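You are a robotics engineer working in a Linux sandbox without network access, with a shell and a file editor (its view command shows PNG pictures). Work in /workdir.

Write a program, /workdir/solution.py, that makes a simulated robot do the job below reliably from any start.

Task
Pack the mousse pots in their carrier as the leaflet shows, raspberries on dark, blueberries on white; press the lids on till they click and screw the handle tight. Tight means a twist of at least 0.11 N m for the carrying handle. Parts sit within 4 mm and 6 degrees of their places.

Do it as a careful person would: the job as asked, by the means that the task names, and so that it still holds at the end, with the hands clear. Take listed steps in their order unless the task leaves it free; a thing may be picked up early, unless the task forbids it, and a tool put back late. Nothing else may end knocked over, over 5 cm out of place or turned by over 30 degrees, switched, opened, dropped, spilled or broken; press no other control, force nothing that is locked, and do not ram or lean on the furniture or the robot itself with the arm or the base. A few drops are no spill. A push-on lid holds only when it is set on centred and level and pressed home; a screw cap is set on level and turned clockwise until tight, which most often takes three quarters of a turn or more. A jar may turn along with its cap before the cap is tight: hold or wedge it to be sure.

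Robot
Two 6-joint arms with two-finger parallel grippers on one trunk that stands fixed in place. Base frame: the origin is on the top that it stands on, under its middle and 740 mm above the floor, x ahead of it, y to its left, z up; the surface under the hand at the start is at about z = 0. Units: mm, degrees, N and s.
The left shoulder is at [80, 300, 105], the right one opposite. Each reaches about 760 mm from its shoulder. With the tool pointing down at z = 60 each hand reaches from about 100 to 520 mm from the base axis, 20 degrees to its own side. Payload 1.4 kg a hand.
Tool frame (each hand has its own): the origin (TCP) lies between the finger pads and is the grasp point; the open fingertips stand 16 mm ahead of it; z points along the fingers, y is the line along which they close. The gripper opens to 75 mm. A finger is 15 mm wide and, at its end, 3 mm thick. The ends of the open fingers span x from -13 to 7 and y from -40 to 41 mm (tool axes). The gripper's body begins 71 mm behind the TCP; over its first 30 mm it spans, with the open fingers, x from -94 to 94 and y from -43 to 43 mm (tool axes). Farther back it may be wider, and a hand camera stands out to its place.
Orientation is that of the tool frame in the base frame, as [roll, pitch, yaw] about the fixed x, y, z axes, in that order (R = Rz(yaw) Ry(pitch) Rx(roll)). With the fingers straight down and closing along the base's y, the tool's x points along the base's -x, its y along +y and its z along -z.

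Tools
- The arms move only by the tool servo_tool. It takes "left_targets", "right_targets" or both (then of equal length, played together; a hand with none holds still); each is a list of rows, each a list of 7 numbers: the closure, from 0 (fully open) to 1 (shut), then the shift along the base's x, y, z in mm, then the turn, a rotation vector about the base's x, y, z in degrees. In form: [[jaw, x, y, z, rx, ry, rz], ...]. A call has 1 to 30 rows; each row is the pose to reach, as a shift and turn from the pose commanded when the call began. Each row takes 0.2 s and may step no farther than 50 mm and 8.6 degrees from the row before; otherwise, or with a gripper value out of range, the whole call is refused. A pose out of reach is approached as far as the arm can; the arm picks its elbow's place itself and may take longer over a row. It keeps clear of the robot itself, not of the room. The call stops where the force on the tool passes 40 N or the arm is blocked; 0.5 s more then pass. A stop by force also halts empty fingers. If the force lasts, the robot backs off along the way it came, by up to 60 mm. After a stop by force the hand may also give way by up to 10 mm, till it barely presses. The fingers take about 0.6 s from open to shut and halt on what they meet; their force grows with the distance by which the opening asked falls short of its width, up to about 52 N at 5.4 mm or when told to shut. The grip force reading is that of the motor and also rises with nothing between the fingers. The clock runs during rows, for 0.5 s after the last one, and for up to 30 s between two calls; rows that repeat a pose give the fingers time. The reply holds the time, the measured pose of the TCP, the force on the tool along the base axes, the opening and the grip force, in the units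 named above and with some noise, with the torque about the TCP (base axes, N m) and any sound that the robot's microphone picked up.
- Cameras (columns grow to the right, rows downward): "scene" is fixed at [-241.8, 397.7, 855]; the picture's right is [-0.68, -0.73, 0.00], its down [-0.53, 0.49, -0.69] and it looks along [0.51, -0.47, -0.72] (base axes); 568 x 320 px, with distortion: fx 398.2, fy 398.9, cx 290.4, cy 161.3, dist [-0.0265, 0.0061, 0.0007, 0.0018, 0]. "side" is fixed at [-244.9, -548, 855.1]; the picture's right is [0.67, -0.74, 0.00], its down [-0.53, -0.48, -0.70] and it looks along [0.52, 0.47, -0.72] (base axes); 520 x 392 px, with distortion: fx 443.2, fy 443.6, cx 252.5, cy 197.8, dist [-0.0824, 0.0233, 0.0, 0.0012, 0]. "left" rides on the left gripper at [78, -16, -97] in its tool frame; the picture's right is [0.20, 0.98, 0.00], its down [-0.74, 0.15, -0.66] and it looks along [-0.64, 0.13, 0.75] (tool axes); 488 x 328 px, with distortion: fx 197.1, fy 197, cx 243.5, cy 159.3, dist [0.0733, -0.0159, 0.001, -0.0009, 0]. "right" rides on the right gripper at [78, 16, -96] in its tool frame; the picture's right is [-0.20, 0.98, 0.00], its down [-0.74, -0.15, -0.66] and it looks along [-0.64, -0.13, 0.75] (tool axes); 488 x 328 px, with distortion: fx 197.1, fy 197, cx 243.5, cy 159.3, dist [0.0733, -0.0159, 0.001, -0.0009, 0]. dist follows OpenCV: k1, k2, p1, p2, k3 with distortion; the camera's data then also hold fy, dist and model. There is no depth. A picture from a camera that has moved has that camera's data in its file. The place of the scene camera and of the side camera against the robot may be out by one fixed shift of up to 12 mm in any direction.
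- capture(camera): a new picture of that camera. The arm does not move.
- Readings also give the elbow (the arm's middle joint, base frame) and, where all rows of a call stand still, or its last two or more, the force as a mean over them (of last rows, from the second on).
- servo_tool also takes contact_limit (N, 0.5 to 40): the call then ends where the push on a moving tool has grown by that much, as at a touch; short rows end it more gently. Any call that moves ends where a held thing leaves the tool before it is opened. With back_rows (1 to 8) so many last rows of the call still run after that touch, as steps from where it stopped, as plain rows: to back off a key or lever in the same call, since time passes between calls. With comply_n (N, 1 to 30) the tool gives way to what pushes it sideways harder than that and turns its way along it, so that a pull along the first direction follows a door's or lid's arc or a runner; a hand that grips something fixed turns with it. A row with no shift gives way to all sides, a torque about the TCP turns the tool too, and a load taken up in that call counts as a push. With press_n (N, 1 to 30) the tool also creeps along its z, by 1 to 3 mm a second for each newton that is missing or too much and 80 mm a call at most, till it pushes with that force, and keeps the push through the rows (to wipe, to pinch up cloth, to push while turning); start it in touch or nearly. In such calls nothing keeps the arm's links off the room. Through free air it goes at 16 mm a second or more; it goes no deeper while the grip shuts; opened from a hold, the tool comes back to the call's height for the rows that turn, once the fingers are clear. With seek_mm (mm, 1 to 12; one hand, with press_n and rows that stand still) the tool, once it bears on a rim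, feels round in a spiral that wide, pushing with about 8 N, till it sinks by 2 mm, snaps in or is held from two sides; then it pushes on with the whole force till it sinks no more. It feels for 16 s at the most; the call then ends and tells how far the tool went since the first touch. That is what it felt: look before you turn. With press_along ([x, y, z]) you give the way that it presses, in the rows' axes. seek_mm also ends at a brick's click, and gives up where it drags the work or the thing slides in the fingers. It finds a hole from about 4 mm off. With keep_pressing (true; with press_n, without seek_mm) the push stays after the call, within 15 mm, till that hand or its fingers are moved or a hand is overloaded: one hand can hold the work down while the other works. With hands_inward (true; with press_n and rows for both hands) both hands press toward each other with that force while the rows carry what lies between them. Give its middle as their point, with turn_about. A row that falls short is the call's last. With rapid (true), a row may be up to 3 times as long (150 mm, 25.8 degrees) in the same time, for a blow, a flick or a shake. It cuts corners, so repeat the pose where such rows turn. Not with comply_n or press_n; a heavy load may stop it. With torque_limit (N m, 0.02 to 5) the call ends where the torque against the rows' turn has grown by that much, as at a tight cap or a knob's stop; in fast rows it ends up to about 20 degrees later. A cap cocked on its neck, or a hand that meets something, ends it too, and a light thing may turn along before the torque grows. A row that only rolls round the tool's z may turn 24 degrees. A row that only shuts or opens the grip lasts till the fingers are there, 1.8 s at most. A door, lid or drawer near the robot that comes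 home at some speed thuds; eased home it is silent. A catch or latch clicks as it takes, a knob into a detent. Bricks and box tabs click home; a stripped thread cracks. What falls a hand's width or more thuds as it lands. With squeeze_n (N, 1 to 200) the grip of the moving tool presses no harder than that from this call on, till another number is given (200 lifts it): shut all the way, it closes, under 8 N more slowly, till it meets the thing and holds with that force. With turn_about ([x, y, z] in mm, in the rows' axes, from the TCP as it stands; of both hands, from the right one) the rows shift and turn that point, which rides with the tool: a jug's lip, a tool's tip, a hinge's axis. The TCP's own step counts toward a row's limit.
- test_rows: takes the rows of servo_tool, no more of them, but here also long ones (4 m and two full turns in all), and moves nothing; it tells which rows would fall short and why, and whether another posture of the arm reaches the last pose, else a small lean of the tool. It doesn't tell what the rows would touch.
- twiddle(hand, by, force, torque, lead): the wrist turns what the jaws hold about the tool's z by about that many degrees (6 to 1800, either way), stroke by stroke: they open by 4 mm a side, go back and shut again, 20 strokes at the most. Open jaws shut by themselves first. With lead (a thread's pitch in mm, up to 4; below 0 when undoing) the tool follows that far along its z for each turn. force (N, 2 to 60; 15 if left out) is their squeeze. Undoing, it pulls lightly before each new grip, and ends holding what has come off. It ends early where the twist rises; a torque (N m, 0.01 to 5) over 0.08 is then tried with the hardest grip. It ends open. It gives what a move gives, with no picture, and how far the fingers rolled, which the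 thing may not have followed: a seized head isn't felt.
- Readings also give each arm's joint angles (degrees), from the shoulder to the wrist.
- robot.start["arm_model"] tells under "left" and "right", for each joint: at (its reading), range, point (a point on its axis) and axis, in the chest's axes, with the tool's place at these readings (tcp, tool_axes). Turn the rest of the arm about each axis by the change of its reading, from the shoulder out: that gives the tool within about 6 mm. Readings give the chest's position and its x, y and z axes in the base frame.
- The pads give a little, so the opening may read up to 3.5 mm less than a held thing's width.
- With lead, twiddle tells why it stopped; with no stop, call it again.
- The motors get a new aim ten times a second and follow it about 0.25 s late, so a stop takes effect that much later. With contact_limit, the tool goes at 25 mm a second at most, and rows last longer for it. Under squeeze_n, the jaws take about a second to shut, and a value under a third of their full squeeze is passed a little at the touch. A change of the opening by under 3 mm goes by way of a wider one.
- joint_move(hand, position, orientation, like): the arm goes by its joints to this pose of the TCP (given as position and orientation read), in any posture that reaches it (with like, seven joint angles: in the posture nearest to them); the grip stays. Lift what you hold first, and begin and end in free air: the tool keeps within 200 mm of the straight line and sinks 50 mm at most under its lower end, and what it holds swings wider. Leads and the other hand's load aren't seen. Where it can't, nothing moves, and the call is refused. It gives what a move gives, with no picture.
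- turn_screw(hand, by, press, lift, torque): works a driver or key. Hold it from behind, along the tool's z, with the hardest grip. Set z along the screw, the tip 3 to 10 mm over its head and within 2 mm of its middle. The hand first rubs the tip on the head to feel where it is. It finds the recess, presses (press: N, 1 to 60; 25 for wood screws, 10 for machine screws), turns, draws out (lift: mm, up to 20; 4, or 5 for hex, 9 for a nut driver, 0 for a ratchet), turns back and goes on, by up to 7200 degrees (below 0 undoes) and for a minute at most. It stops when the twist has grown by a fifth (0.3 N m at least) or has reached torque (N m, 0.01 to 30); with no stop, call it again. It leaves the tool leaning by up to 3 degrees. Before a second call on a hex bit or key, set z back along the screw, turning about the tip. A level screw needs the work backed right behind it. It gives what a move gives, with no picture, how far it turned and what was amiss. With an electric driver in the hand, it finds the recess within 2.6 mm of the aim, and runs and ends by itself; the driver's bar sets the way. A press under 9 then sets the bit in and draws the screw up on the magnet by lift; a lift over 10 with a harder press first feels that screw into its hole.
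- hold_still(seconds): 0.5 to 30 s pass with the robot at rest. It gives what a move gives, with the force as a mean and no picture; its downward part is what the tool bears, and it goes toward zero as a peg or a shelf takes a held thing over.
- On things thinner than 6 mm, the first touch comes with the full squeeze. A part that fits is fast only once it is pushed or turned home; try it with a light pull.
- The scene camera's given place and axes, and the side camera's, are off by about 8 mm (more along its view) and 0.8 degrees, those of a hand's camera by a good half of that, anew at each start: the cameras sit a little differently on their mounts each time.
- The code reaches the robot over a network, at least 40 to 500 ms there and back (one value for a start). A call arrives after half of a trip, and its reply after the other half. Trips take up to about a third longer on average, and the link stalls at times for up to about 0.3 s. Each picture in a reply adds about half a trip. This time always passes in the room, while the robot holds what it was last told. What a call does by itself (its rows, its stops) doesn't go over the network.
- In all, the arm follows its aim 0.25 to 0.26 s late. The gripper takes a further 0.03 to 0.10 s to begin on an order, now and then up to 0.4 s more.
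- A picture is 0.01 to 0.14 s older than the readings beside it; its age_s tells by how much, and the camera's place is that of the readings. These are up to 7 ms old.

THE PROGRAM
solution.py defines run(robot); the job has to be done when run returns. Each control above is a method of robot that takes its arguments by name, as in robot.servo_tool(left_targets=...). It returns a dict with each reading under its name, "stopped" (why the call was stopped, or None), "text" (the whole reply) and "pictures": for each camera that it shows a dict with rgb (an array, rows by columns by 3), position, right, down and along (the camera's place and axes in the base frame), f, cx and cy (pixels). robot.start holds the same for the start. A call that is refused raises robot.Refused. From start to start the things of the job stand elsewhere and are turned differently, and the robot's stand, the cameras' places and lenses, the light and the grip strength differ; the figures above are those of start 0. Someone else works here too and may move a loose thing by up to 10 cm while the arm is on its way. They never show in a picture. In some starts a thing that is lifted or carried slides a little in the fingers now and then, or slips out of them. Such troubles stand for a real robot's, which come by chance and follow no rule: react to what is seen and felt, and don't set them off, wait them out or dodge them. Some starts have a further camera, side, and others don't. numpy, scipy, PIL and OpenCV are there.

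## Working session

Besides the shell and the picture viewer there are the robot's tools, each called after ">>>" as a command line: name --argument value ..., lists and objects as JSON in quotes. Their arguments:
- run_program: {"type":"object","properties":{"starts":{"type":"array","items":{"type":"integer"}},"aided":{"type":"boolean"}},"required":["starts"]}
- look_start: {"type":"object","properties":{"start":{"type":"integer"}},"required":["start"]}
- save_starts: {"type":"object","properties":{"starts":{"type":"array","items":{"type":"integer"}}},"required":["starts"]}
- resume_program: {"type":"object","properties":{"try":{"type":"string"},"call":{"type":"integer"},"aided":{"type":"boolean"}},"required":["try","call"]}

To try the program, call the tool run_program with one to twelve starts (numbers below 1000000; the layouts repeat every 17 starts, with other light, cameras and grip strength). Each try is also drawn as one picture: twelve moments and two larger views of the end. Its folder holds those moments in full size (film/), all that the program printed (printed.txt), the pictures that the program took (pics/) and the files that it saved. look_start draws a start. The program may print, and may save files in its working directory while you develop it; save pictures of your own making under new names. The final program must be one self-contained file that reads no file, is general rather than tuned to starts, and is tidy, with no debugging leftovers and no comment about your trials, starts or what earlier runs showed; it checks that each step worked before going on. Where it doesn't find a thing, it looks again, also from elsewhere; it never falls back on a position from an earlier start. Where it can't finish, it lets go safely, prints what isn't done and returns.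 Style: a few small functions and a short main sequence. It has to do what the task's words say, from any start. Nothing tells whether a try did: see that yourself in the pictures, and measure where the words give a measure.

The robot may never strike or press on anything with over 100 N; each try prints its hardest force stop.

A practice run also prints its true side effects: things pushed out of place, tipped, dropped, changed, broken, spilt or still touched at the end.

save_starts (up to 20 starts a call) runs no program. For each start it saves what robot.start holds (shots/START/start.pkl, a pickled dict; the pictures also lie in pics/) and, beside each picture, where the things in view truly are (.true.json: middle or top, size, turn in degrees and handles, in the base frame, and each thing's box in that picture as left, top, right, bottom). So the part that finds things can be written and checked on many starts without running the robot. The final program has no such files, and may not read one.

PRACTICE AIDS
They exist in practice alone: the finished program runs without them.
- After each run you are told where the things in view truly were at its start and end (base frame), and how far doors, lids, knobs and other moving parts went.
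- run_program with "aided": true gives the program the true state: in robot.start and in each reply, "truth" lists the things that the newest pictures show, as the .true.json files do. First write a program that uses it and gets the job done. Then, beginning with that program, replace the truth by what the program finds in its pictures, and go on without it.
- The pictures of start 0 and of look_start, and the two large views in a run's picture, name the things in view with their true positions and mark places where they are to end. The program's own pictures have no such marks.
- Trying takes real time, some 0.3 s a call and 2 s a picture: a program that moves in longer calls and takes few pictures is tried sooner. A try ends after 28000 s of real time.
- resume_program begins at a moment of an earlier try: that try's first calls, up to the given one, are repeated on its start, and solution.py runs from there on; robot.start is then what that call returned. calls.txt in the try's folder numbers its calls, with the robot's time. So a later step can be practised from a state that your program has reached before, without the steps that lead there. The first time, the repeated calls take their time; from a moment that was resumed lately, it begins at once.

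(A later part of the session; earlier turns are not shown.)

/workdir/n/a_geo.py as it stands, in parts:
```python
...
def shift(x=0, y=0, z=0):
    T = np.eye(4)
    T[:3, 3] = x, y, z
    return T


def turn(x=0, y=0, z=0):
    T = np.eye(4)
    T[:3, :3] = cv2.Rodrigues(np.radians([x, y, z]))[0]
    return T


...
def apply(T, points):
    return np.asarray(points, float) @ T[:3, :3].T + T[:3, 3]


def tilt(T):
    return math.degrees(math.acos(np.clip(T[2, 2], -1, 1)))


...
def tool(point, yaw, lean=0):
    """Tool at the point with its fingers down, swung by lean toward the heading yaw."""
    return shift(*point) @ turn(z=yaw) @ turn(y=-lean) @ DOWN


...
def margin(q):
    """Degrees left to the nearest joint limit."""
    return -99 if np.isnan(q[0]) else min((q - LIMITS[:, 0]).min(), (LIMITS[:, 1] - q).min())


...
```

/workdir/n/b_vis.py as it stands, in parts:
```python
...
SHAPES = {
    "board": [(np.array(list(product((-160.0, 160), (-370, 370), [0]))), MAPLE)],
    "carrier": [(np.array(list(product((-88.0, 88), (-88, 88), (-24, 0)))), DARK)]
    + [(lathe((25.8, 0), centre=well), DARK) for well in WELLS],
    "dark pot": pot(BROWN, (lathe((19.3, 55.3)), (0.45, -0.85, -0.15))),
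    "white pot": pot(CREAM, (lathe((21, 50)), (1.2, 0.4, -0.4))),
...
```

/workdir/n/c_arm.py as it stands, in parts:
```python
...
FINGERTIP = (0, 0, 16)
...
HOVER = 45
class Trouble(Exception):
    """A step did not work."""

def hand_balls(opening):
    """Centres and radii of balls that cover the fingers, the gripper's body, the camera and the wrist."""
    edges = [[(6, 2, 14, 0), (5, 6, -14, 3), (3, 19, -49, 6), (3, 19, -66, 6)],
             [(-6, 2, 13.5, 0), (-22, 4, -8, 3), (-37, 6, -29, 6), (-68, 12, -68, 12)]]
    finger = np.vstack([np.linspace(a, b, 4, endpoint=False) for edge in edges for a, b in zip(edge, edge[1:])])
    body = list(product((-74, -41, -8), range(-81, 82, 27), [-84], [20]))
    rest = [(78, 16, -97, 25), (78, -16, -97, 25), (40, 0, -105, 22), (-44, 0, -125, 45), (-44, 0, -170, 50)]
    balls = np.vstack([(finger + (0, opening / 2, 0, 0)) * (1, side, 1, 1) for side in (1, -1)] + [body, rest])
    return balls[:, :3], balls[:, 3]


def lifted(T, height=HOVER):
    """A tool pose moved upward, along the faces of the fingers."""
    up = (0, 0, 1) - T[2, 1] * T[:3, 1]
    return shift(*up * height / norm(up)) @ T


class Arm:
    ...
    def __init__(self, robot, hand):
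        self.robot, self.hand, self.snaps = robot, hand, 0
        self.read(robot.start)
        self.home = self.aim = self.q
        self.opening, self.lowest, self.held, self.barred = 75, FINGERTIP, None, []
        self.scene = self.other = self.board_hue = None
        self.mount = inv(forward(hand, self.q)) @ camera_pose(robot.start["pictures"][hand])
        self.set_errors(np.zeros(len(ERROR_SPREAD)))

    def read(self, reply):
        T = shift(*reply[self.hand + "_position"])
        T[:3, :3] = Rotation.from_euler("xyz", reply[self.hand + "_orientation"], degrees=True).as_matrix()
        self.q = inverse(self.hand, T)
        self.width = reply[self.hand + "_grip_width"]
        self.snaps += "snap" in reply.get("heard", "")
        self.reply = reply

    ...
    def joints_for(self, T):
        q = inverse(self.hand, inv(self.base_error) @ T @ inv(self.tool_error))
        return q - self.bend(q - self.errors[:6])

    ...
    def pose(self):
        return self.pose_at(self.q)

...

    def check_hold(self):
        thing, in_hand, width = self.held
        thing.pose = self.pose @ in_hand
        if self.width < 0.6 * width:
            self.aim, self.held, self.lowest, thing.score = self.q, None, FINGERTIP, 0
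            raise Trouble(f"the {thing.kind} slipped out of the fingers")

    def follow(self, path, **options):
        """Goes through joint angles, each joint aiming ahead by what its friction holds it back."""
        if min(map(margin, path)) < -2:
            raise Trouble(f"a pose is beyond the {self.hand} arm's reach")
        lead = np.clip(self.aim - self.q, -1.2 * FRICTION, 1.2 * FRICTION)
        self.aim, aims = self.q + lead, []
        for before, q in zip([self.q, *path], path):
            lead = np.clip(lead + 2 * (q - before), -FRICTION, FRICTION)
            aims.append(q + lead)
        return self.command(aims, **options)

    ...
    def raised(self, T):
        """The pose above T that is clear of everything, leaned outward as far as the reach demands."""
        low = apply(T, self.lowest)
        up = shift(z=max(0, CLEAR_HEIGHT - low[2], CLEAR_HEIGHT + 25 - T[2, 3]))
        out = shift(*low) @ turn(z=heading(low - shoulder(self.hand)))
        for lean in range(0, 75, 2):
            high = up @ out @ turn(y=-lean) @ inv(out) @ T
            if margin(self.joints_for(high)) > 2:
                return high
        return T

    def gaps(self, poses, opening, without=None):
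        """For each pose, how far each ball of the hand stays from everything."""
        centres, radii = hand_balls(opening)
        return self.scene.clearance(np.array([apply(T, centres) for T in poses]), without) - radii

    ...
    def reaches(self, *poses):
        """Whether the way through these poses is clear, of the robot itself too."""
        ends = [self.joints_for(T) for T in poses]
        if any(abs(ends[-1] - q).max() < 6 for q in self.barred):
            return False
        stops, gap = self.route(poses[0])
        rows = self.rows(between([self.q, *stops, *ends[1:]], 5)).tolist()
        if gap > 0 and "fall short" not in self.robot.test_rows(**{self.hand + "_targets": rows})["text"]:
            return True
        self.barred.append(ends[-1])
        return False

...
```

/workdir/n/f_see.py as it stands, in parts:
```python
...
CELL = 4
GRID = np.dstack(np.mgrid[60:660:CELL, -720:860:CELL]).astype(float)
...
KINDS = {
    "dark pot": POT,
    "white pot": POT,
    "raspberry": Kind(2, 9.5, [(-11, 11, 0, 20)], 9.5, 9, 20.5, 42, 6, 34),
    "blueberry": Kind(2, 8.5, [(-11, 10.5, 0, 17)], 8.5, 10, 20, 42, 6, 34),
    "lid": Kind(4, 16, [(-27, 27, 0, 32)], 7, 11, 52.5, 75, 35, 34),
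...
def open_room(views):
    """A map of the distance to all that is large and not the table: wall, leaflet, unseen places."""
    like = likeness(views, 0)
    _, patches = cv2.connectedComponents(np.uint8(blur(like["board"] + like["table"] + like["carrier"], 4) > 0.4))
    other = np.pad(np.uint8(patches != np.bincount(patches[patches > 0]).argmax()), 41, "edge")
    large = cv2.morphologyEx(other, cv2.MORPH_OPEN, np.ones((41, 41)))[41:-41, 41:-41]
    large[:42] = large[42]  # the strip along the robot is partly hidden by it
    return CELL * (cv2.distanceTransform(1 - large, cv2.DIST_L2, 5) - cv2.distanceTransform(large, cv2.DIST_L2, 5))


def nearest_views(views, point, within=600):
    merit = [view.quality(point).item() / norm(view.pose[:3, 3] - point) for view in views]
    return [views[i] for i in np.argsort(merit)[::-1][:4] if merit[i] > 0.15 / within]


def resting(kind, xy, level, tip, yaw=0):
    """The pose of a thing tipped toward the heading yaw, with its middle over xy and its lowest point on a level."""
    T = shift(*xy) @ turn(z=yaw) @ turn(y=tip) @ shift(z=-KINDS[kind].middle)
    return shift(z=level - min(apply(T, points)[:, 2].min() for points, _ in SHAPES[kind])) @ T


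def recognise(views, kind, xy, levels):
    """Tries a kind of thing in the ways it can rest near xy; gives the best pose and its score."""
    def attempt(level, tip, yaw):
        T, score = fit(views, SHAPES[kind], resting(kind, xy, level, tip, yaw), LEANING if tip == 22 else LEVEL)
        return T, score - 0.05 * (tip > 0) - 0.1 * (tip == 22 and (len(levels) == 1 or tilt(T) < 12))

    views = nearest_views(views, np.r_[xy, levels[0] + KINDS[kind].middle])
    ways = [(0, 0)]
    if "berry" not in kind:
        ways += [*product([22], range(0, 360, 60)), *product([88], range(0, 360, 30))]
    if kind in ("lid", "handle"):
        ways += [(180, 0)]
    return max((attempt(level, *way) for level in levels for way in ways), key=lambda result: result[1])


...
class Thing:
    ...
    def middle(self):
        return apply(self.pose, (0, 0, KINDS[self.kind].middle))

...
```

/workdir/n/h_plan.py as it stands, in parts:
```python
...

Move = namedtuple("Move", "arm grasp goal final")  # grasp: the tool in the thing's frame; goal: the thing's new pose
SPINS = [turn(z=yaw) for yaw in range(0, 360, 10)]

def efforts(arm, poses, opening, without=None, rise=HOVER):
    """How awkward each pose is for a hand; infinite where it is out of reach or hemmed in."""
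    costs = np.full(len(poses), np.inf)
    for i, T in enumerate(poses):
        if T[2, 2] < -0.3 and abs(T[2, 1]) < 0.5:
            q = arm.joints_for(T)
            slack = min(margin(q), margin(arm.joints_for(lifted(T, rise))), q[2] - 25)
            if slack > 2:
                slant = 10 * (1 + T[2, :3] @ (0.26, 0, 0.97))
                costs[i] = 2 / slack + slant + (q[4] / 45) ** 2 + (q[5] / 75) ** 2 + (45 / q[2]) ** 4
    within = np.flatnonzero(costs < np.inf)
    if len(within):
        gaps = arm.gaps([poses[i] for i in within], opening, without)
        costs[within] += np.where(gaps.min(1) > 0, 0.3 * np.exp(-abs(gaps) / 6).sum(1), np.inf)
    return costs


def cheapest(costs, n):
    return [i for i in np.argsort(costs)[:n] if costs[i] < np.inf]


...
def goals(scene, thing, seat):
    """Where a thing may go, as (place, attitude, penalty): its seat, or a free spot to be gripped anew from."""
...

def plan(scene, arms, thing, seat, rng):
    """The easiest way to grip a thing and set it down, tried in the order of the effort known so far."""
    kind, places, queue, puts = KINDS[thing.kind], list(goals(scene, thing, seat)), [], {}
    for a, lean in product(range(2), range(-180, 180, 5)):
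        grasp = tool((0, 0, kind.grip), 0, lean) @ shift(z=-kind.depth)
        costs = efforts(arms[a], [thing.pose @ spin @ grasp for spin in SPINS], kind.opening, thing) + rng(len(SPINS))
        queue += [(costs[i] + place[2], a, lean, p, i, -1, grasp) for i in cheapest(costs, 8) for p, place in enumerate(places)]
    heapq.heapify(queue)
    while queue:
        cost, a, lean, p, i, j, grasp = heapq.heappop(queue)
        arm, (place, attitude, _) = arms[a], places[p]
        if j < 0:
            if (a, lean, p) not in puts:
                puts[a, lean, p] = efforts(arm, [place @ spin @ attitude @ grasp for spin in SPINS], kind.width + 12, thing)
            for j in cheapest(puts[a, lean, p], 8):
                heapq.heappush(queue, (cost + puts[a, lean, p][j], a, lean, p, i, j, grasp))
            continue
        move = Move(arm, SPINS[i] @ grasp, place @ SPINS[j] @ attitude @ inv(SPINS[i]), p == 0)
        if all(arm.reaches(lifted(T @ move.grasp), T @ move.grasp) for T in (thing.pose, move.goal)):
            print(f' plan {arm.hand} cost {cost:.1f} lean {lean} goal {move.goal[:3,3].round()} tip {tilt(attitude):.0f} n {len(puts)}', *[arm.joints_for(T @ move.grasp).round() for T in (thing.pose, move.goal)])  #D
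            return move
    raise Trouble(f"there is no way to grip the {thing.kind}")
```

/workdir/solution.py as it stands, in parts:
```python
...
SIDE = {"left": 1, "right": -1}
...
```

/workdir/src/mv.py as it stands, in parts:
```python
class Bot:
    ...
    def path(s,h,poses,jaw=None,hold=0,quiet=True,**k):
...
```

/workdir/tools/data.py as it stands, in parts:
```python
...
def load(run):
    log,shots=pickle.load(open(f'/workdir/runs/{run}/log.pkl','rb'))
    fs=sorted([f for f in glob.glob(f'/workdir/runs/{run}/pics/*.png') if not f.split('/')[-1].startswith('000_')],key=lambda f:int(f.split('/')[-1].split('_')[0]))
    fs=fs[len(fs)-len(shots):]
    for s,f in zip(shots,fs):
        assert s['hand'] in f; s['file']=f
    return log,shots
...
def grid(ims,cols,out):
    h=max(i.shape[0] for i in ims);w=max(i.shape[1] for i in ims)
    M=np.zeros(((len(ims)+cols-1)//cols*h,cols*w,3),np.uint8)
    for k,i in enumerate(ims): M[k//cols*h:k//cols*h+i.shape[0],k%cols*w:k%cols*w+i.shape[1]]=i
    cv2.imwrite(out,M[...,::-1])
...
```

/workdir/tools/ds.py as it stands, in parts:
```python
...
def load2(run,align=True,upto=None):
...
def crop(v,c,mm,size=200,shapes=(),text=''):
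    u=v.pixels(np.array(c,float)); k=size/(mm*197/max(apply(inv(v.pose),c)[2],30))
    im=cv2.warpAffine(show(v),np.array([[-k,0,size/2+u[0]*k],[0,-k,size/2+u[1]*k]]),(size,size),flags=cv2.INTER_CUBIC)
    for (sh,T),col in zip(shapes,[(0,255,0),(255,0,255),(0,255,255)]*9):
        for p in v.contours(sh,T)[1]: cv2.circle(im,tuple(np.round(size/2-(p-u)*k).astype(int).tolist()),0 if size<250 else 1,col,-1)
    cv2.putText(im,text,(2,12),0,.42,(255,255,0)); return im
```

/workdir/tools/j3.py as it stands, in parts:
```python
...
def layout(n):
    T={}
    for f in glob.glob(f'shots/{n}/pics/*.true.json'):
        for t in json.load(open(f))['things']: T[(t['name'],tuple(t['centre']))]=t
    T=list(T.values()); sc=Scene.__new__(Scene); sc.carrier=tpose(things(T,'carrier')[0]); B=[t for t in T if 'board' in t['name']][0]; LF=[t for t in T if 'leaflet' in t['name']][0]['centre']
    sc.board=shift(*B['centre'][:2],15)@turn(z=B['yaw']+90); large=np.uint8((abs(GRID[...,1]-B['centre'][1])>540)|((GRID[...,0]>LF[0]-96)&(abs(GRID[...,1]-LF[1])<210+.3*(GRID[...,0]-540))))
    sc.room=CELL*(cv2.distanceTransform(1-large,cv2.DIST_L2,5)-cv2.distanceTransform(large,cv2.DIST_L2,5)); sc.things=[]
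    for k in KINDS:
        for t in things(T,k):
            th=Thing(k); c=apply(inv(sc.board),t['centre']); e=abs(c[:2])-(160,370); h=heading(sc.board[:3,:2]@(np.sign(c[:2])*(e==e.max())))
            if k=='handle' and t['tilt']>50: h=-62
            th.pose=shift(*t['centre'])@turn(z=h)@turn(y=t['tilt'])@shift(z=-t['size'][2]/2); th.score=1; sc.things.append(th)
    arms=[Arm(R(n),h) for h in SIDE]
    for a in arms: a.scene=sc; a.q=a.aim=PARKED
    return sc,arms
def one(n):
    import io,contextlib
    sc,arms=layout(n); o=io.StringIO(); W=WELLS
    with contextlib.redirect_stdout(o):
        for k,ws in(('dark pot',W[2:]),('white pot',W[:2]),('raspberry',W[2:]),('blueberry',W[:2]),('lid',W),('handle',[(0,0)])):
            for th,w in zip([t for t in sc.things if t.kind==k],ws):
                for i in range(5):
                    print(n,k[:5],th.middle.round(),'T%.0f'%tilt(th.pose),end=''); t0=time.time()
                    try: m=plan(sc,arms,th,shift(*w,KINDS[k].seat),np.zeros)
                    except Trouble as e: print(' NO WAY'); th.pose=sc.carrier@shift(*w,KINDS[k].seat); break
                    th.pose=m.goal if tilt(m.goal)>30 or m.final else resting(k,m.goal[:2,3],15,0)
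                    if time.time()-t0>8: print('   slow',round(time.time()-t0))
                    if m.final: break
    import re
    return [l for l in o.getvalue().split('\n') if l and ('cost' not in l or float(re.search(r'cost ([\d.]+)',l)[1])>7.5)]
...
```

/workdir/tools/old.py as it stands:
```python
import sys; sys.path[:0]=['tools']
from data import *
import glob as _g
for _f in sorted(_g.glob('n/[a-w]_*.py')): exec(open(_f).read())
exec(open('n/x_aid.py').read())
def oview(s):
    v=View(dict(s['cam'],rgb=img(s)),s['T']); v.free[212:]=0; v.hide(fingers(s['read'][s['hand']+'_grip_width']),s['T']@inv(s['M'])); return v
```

View /workdir/v/a.png

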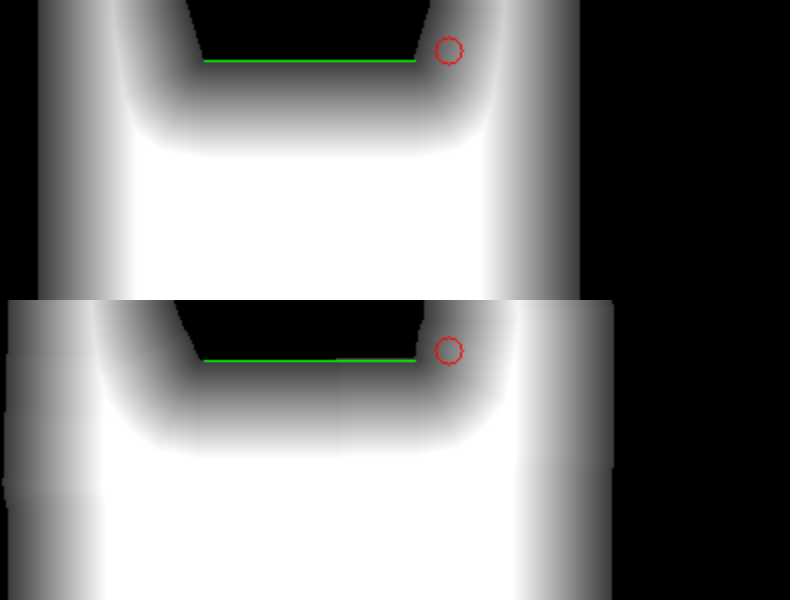

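```bash
cd /workdir && export OMP_NUM_THREADS=1 OPENBLAS_NUM_THREADS=1 && python3 - <<'E'
import re
def sub(f,a,b):
    s=open(f).read(); assert s.count(a)==1,(f,a,s.count(a)); open(f,'w').write(s.replace(a,b))
sub('n/f_see.py',"""    large[:42] = large[42]  # the strip along the robot is partly hidden by it
""","""    large[:42] = large[42]  # the strip along the robot is partly hidden by it
    large[(abs(GRID) < (470, 415)).all(-1)] = 0  # the arms themselves stood here
""")
s=open('n/h_plan.py').read()
s=s[:s.index('def plan(')]+'''def plan(scene, arms, thing, seat, jitter, inset=0):
    """The easiest way to grip a thing and set it down; nearer to the fingers' tips and back where there is no other."""
    kind, places, queue, puts = KINDS[thing.kind], list(goals(scene, thing, seat)), [], {}
    opening = kind.opening - 2 * inset
    for a, lean in product(range(2), range(-180, 180, 5)):
        grasp = tool((0, 0, kind.grip), 0, lean) @ shift(inset, 0, -kind.depth - inset / 3)
        costs = efforts(arms[a], [thing.pose @ spin @ grasp for spin in SPINS], opening, thing)
        costs += DICE.uniform(0, jitter, len(SPINS))
        queue += [(costs[i] + place[2], a, lean, p, i, -1, grasp) for i in cheapest(costs, 8) for p, place in enumerate(places)]
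    heapq.heapify(queue)
    while queue:
        cost, a, lean, p, i, j, grasp = heapq.heappop(queue)
        arm, (place, attitude, _) = arms[a], places[p]
        if j < 0:
            if (a, lean, p) not in puts:
                puts[a, lean, p] = efforts(arm, [place @ spin @ attitude @ grasp for spin in SPINS], kind.width + 12, thing)
            for j in cheapest(puts[a, lean, p], 8):
                heapq.heappush(queue, (cost + puts[a, lean, p][j], a, lean, p, i, j, grasp))
            continue
        move = Move(arm, thing, SPINS[i] @ grasp, opening, place @ SPINS[j] @ attitude @ inv(SPINS[i]), p == 0)
        if all(arm.reaches(lifted(T @ move.grasp), T @ move.grasp) for T in (thing.pose, move.goal)):
            print(f' plan {arm.hand} cost {cost:.1f} lean {lean} inset {inset} goal {move.goal[:3,3].round()} tip {tilt(attitude):.0f} n {len(puts)}', *[arm.joints_for(T @ move.grasp).round() for T in (thing.pose, move.goal)])  #D
            return move
    if inset < 6:
        return plan(scene, arms, thing, seat, jitter, inset + 2)
    raise Trouble(f"there is no way to grip the {thing.kind}")


'''
s=s.replace('''Move = namedtuple("Move", "arm grasp goal final")  # grasp: the tool in the thing's frame; goal: the thing's new pose''','''# grasp: the tool in the thing's frame; goal: the thing's new pose; final: whether that is its seat.
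Move = namedtuple("Move", "arm thing grasp opening goal final")
DICE = np.random.default_rng(0)''')
open('n/h_plan.py','w').write(s)
sub('tools/j3.py',"    sc.room=CELL","    large[(abs(GRID) < (470, 415)).all(-1)] = 0\n    sc.room=CELL")
sub('tools/j3.py',"np.zeros)","0)")
E
cat > tools/sub.py <<'E'
def sub(f,a,b):
    s=open(f).read(); assert s.count(a)==1,(f,a,s.count(a)); open(f,'w').write(s.replace(a,b))
def block(f,start,end,new):
    s=open(f).read(); i=s.index(start); j=s.index(end,i+1) if end else len(s); open(f,'w').write(s[:i]+new+s[j:])
E
time python3 tools/j3.py 5 9; cat tools/h7.py
```

```text
5 white [196 676 26] T88 plan left cost 23.2 lean 105 inset 0 goal [207 403 40] tip 88 n 504 [ 71 28 91 45 6 -19] [ 36 -14 136 42 1 -4]
5 white [228 421 41] T88 plan left cost 14.6 lean 70 inset 0 goal [363 407 20] tip 12 n 738 [ 37 19 108 71 -1 -3] [ 19 -20 153 -12 1 -0]
9 white [131 192 26] T88 plan left cost 21.9 lean -80 inset 0 goal [274 208 25] tip 24 n 958 [-61 -21 144 62 12 -61] [ 9 23 123 71 -46 -45]
9 raspb [182 305 10] T0 NO WAY
9 blueb [265 423 10] T72 plan left cost 15.2 lean 55 inset 0 goal [352 281 16] tip 12 n 376 [ 47 16 116 60 -12 -42] [ -5 -19 151 6 4 -4]
9 blueb [166 357 9] T180 plan left cost 33.5 lean 150 inset 0 goal [346 281 28] tip 108 n 2368 [ 70 1 143 60 -19 -36] [ -5 -19 149 7 3 -4]
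9 blueb [354 281 25] T108 plan left cost 20.7 lean 95 inset 0 goal [432 364 19] tip 48 n 1280 [-3 30 91 72 -1 -3] [ 10 0 137 -5 0 -0]
9 blueb [438 365 25] T48 plan left cost 11.9 lean 45 inset 0 goal [354 281 15] tip 0 n 189 [10 40 71 72 -0 -0] [ -5 -21 153 3 4 -4]
from ds import *
def lying(c,h,t=88): return shift(*c)@turn(z=h)@turn(y=t)@shift(z=-29)
D=pickle.load(open('v/cal.pkl','rb')); C=[]
for run,S in D.items():
    tags={(s['tag'][0],tuple(s['tag'][1])) for s in S if not isinstance(s['tag'],str) and 'mousse pot' in s['tag'][0] and s['tag'][1][2]<27}
    for n,c in tags: C.append((run,NAMES[n],np.array(c),[oview(s) for s in S if not isinstance(s['tag'],str) and tuple(s['tag'][1])==c]))
for run in SURVEYS:
    V,arms,d=load2(run)
    for t in d['all']:
        k=NAMES.get(t['name']); c=np.array(t['centre'])
        if k in('dark pot','white pot') and t['tilt']>80: C.append((run,k,c,sorted([v for v in V[2:] if sample(v.free,v.pixels(c[None,None]),0,0)[0,0]],key=lambda v:norm(v.pose[:3,3]-c))[:4]))
ims=[]
def energy(v,sh,T):
    _,u,n,col=v.contours(sh,T); L=np.log(v.rgb+.02)
    return np.tanh(((sample(L,(u-n)[None])-sample(L,(u+n)[None]))[0]*col).sum(1)/.1).mean() if len(u) else 0
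for run,k,c,L in C:
    sh=SHAPES[k][:2]; sp=(.3,5,5,8,.3,.1)
    P,f=max((fit(L,sh,lying(c,h),sp,(8,5,3,2,2)) for h in range(0,360,30)),key=lambda r:r[1]); h=heading(P[:3,2])
    Q,g=fit(L,sh,lying(c,h+180),sp,(8,5,3,2,2))
    print(run,k,len(L),round(h),'found %.2f %.2f'%(f,g),'E',np.array([energy(v,sh,P) for v in L]),np.array([energy(v,sh,Q) for v in L]),'single',np.array([fit([v],sh,P,sp,(4,3,2,2))[1]-fit([v],sh,Q,sp,(4,3,2,2))[1] for v in L]))
    if run[:3]!='014': ims+=[crop(v,c,100,300,[(sh,P)]) for v in (L*6)[:6]]
grid(ims,6,'v/a.png')
real	0m15.080s
user	0m22.550s
sys	0m0.126s
```

```bash
cd /workdir && export OMP_NUM_THREADS=1 OPENBLAS_NUM_THREADS=1 && cat > tools/j4.py <<'E'
from j3 import *
for n,k,xy in((9,'raspberry',(182,305)),):
    sc,arms=layout(n); th=min([t for t in sc.things if t.kind==k],key=lambda t:norm(t.middle[:2]-xy)); kind=KINDS[k]
    print(n,k,th.middle, apply(inv(sc.board),th.middle)); a=arms[0]
    for ins,dz in ((0,0),(2,1),(4,1),(6,2),(6,0),(6,-1),(4,3),(5,3),(4,4)):
        out=[]
        for lean in range(-80,81,5):
            grasp=tool((0,0,kind.grip),0,lean)@shift(ins,0,-kind.depth-dz)
            for i,s in enumerate(SPINS):
                T=th.pose@s@grasp; q=a.joints_for(T); sl=min(margin(q),margin(a.joints_for(lifted(T))),q[2]-25)
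                if sl>2:
                    g=a.gaps([T],30,th)[0]; out.append((float(g.min().round(1)),lean,i*10,round(sl),int(g.argmin()),apply(T,hand_balls(30)[0][g.argmin()]).round(),float(g[48:].min().round(1))))
        out.sort(key=lambda o:-o[0]); print(ins,dz,len(out),*out[:3],sep='\n  ')
E
python3 tools/j4.py; python3 - <<'E'
import sys; sys.path[:0]=['tools']
from ds import *
D=pickle.load(open('v/cal.pkl','rb')); S=D['005_start9']
L=[s for s in S if not isinstance(s['tag'],str) and s['tag'][0]=='raspberry' and s['tag'][1][1]>300]
V,arms,d=load2('014_start26')
c=np.array([182,305,10.]); W=nearest_views(V[2:],c)
print(len(L)); grid([crop(v,c,90,300) for v in ([oview(s) for s in L]+W)[:8]],4,'v/a.png')
E
```

```text
9 raspberry [182.  305.    9.5] [-171.   265.    -5.5]
0
  0
  646
  (-5.5, -10, 180, 18, 70, array([124., 289., 127.]), -5.5)
  (-5.5, 0, 140, 21, 12, array([198., 314.,   5.]), -2.6)
  (-5.8, 5, 140, 22, 12, array([198., 314.,   6.]), -3.7)
2
  1
  635
  (-4.2, 5, 140, 22, 12, array([196., 315.,   6.]), -3.7)
  (-4.4, 0, 140, 21, 13, array([199., 313.,  11.]), -3.0)
  (-4.4, 10, 140, 22, 12, array([196., 315.,   7.]), -3.4)
4
  1
  630
  (-3.1, 15, 140, 22, 12, array([195., 316.,   7.]), -1.7)
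  (-3.3, 20, 140, 20, 12, array([195., 316.,   7.]), -3.1)
  (-3.4, 10, 140, 22, 13, array([198., 315.,  12.]), -3.1)
6
  2
  621
  (-2.4, 15, 140, 22, 13, array([196., 316.,  13.]), -1.1)
  (-2.8, 10, 140, 22, 70, array([ 94., 358., 101.]), -2.8)
  (-3.2, 5, 130, 20, 12, array([195., 316.,   7.]), 5.1)
6
  0
  629
  (-4.4, 15, 140, 21, 13, array([196., 316.,  11.]), -1.3)
  (-4.4, 15, 230, 21, 37, array([198., 297.,  11.]), -4.2)
  (-4.7, 10, 130, 21, 13, array([198., 313.,  11.]), -2.6)
6
  -1
  632
  (-4.9, 20, 140, 19, 13, array([196., 316.,  11.]), -4.3)
  (-5.0, -10, 140, 18, 13, array([196., 316.,   9.]), -4.7)
  (-5.0, -10, 220, 18, 37, array([196., 294.,   9.]), -4.7)
4
  3
  621
  (-2.7, 15, 140, 22, 12, array([195., 317.,   9.]), -1.6)
  (-2.9, -5, 140, 19, 13, array([198., 314.,  13.]), -1.3)
  (-3.1, 10, 140, 22, 70, array([ 95., 357., 103.]), -3.1)
5
  3
  618
  (-2.0, 15, 140, 22, 12, array([194., 317.,   8.]), -1.3)
  (-2.8, -5, 140, 19, 13, array([197., 315.,  13.]), -1.6)
  (-2.9, 10, 140, 21, 70, array([ 95., 357., 102.]), -2.9)
4
  4
  617
  (-2.4, -5, 140, 18, 12, array([194., 317.,   9.]), -1.3)
  (-2.5, -10, 140, 17, 13, array([198., 314.,  13.]), 0.2)
  (-2.5, -10, 220, 17, 37, array([198., 296.,  13.]), -1.7)
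1
```

View /workdir/v/a.png

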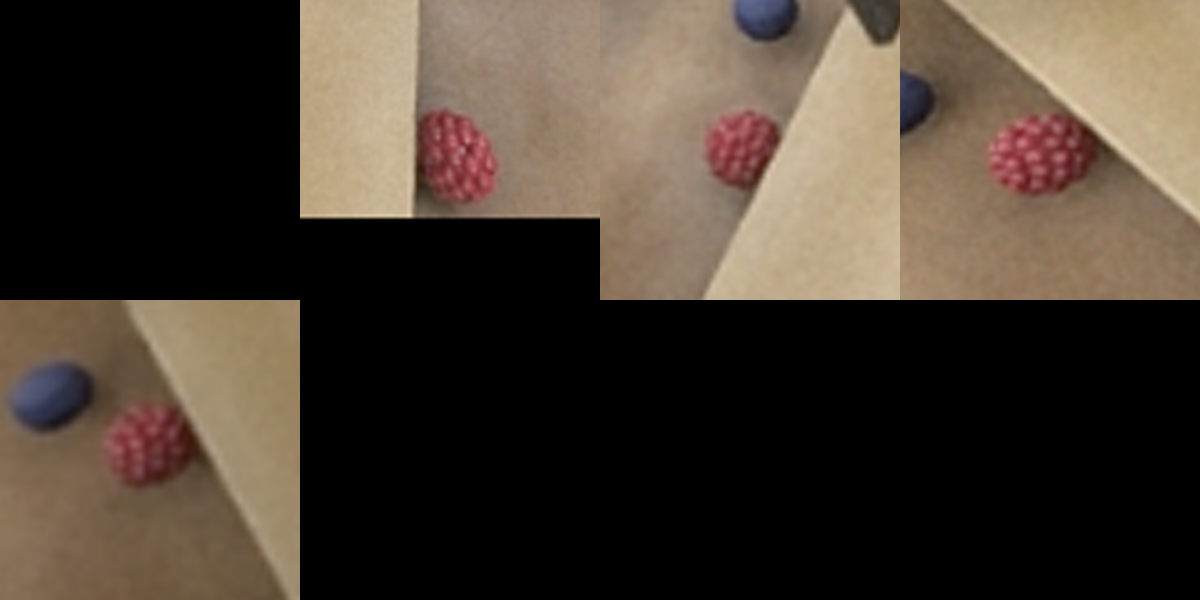

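```bash
cd /workdir && export OMP_NUM_THREADS=1 OPENBLAS_NUM_THREADS=1 && python3 - <<'E'
import sys; sys.path[:0]=['tools']
from sub import *
f='n/h_plan.py'
sub(f,"without=None, rise=HOVER):","without=None, rise=HOVER, graze=0):")
sub(f,"opening, without)\n","opening, without) + graze\n")
sub(f,"shift(inset, 0, -kind.depth - inset / 3)","shift(inset, 0, -kind.depth - 0.6 * inset)")
sub(f,"for spin in SPINS], opening, thing)","for spin in SPINS], opening, thing, graze=0.6 * inset)")
sub(f,"inset + 2)","inset + 2)")
f='n/c_arm.py'
sub(f,"def hand_balls(opening):","def hand_balls(hand, opening):")
sub(f,"[(78, 16, -97, 25), (78, -16, -97, 25), (40","[(78, -16 * SIDE[hand], -97, 28), (40")
sub(f,"centres, radii = hand_balls(opening)","centres, radii = hand_balls(self.hand, opening)")
sub(f,".max() < 6 for q in self.barred",".max() < 4 for q in self.barred")
sub(f,"self.opening, self.lowest, self.held, self.barred = 75, FINGERTIP, None, []","self.opening, self.held, self.in_hand, self.barred = 75, None, None, []")
block(f,"    def check_hold(self):","    def follow(",'''    def check_hold(self):
        thing = self.held
        if self.width < 0.6 * KINDS[thing.kind].width:
            self.aim, self.held, thing.score = self.q, None, 0
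            raise Trouble(f"the {thing.kind} slipped out of the fingers")
        thing.pose = self.pose @ self.in_hand

''')
sub(f,"        low = apply(T, self.lowest)\n","""        low = apply(T, FINGERTIP)
        if self.held:
            low[2] = min(low[2], bottom(self.held.kind, T @ self.in_hand))
""")
f='n/f_see.py'
block(f,"def resting(","def recognise(",'''def bottom(kind, T):
    return min(apply(T, points)[:, 2].min() for points, _ in SHAPES[kind])


def resting(kind, xy, level, tip, yaw=0):
    """The pose of a thing tipped toward the heading yaw, with its middle over xy and its lowest point on a level."""
    T = shift(*xy) @ turn(z=yaw) @ turn(y=tip) @ shift(z=-KINDS[kind].middle)
    return shift(z=level - bottom(kind, T)) @ T


''')
E
time python3 tools/j3.py 9
```

```text
9 white [131 192 26] T88 plan left cost 21.9 lean -80 inset 0 goal [274 208 25] tip 24 n 958 [-61 -21 144 62 12 -61] [ 9 23 123 71 -46 -45]
9 blueb [265 423 10] T72 plan left cost 15.2 lean 55 inset 0 goal [352 281 16] tip 12 n 374 [ 47 16 116 60 -12 -42] [ -5 -19 151 6 4 -4]
9 blueb [166 357 9] T180 plan left cost 33.3 lean 155 inset 0 goal [248 281 28] tip 108 n 2778 [ 68 -5 145 59 -16 -39] [-11 -59 166 27 8 -8]
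9 blueb [256 281 25] T108 plan left cost 20.2 lean 90 inset 0 goal [348 340 19] tip 48 n 1376 [ -4 15 115 68 -1 -4] [ 7 -18 149 7 2 -2]
9 blueb [354 341 25] T48 plan left cost 11.2 lean 40 inset 0 goal [452 281 15] tip 0 n 178 [ 8 26 96 67 -0 -2] [ -3 6 128 7 2 -3]
real	0m14.590s
user	0m14.504s
sys	0m0.063s
```

```bash
cd /workdir && ls runs; ls src; cat runs/013*/printed.txt | cut -c1-230 | head -70
```

```text
002_start11
003_start12
004_start11
004_start2
004_start6
004_start9
005_start2
005_start5
005_start8
005_start9
006_start12
007_start12
007_start4
008_start12
009_start12
010_start12
011_start12
012_start12
013_start12
014_start17
014_start18
014_start19
014_start20
014_start22
014_start23
014_start25
014_start26
014_start28
014_start30
014_start31
014_start32
015_start12
015_start4
015_start5
e1.py
e2.py
kin.py
mv.py
vis.py
5 45 err [0.2 0.1 0. ] M [-0.15, -0.04, 0.05] lag [-0.6 -0.5  0.4] h 24.0 40.0 c -90.0 [333.0, -60.0] 
7 30 err [ 0.6 -0.3  0.3] M [0.03, 0.15, 0.05] lag [ 0.2 -0.6  0.6] h 9.0 39.0 c -90.0 [333.0, -60.0] 
9 15 err [ 0.5 -0.2 -0. ] M [-0.07, 0.04, 0.01] lag [ 0.  -0.5  0.3] h -6.0 39.0 c -90.0 [333.0, -60.0] 
11 0 err [ 0.4 -0.2  0.2] M [-0.13, 0.04, 0.01] lag [-0.  -0.5  0.5] h -21.0 39.0 c -90.0 [333.0, -60.0] 
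13 -15 err [ 0.3 -0.3  0.1] M [0.03, -0.06, 0.02] lag [ 0.6 -0.3  0.4] h -36.0 39.0 c -90.0 [333.0, -60.0] 
15 -30 err [ 0.3 -0.1  0.2] M [-0.17, -0.11, 0.02] lag [ 0.4 -0.5  0.6] h -51.0 39.0 c -90.0 [333.0, -60.0] 
17 -45 err [ 0.3 -0.2  0.5] M [-0.2, 0.1, 0.18] lag [ 0.6 -0.5  0.9] h -65.0 39.0 c -90.0 [333.0, -60.0] 
19 -60 err [-0.2 -0.   2.2] M [0.08, -0.06, 0.58] lag [ 0.6 -0.5  2.6] h -76.0 39.0 c -90.0 [333.0, -60.0] 
26 45 err [ 0.2 -0.7  3.3] M [-0.09, 0.18, 0.54] lag [-1.  -0.7  3.7] h -77.0 39.0 c -91.0 [333.0, -60.0] 
28 30 err [ 1.  -0.6 -0. ] M [0.01, 0.03, 0.46] lag [ 0.3 -0.6  0.1] h -81.0 39.0 c -94.0 [333.0, -59.0] 
30 15 err [ 0.3 -0.2 -0.7] M [-0.01, -0.03, 0.38] lag [-0.4 -0.2 -0.3] h -81.0 39.0 c -95.0 [333.0, -59.0] 
32 0 err [ 0.3 -1.   0.2] M [0.0, 0.05, 0.48] lag [0.1 0.1 0.4] h -82.0 39.0 c -96.0 [332.0, -59.0] 
34 -15 err [ 0.5 -1.2  0.6] M [0.02, 0.0, 0.57] lag [ 1.1 -0.   0.8] h -82.0 39.0 c -96.0 [332.0, -59.0] 
36 -30 err [0.1 0.1 0.1] M [0.01, -0.04, 0.6] lag [-0.5 -0.5  0.3] h -83.0 39.0 c -97.0 [332.0, -59.0] 
```

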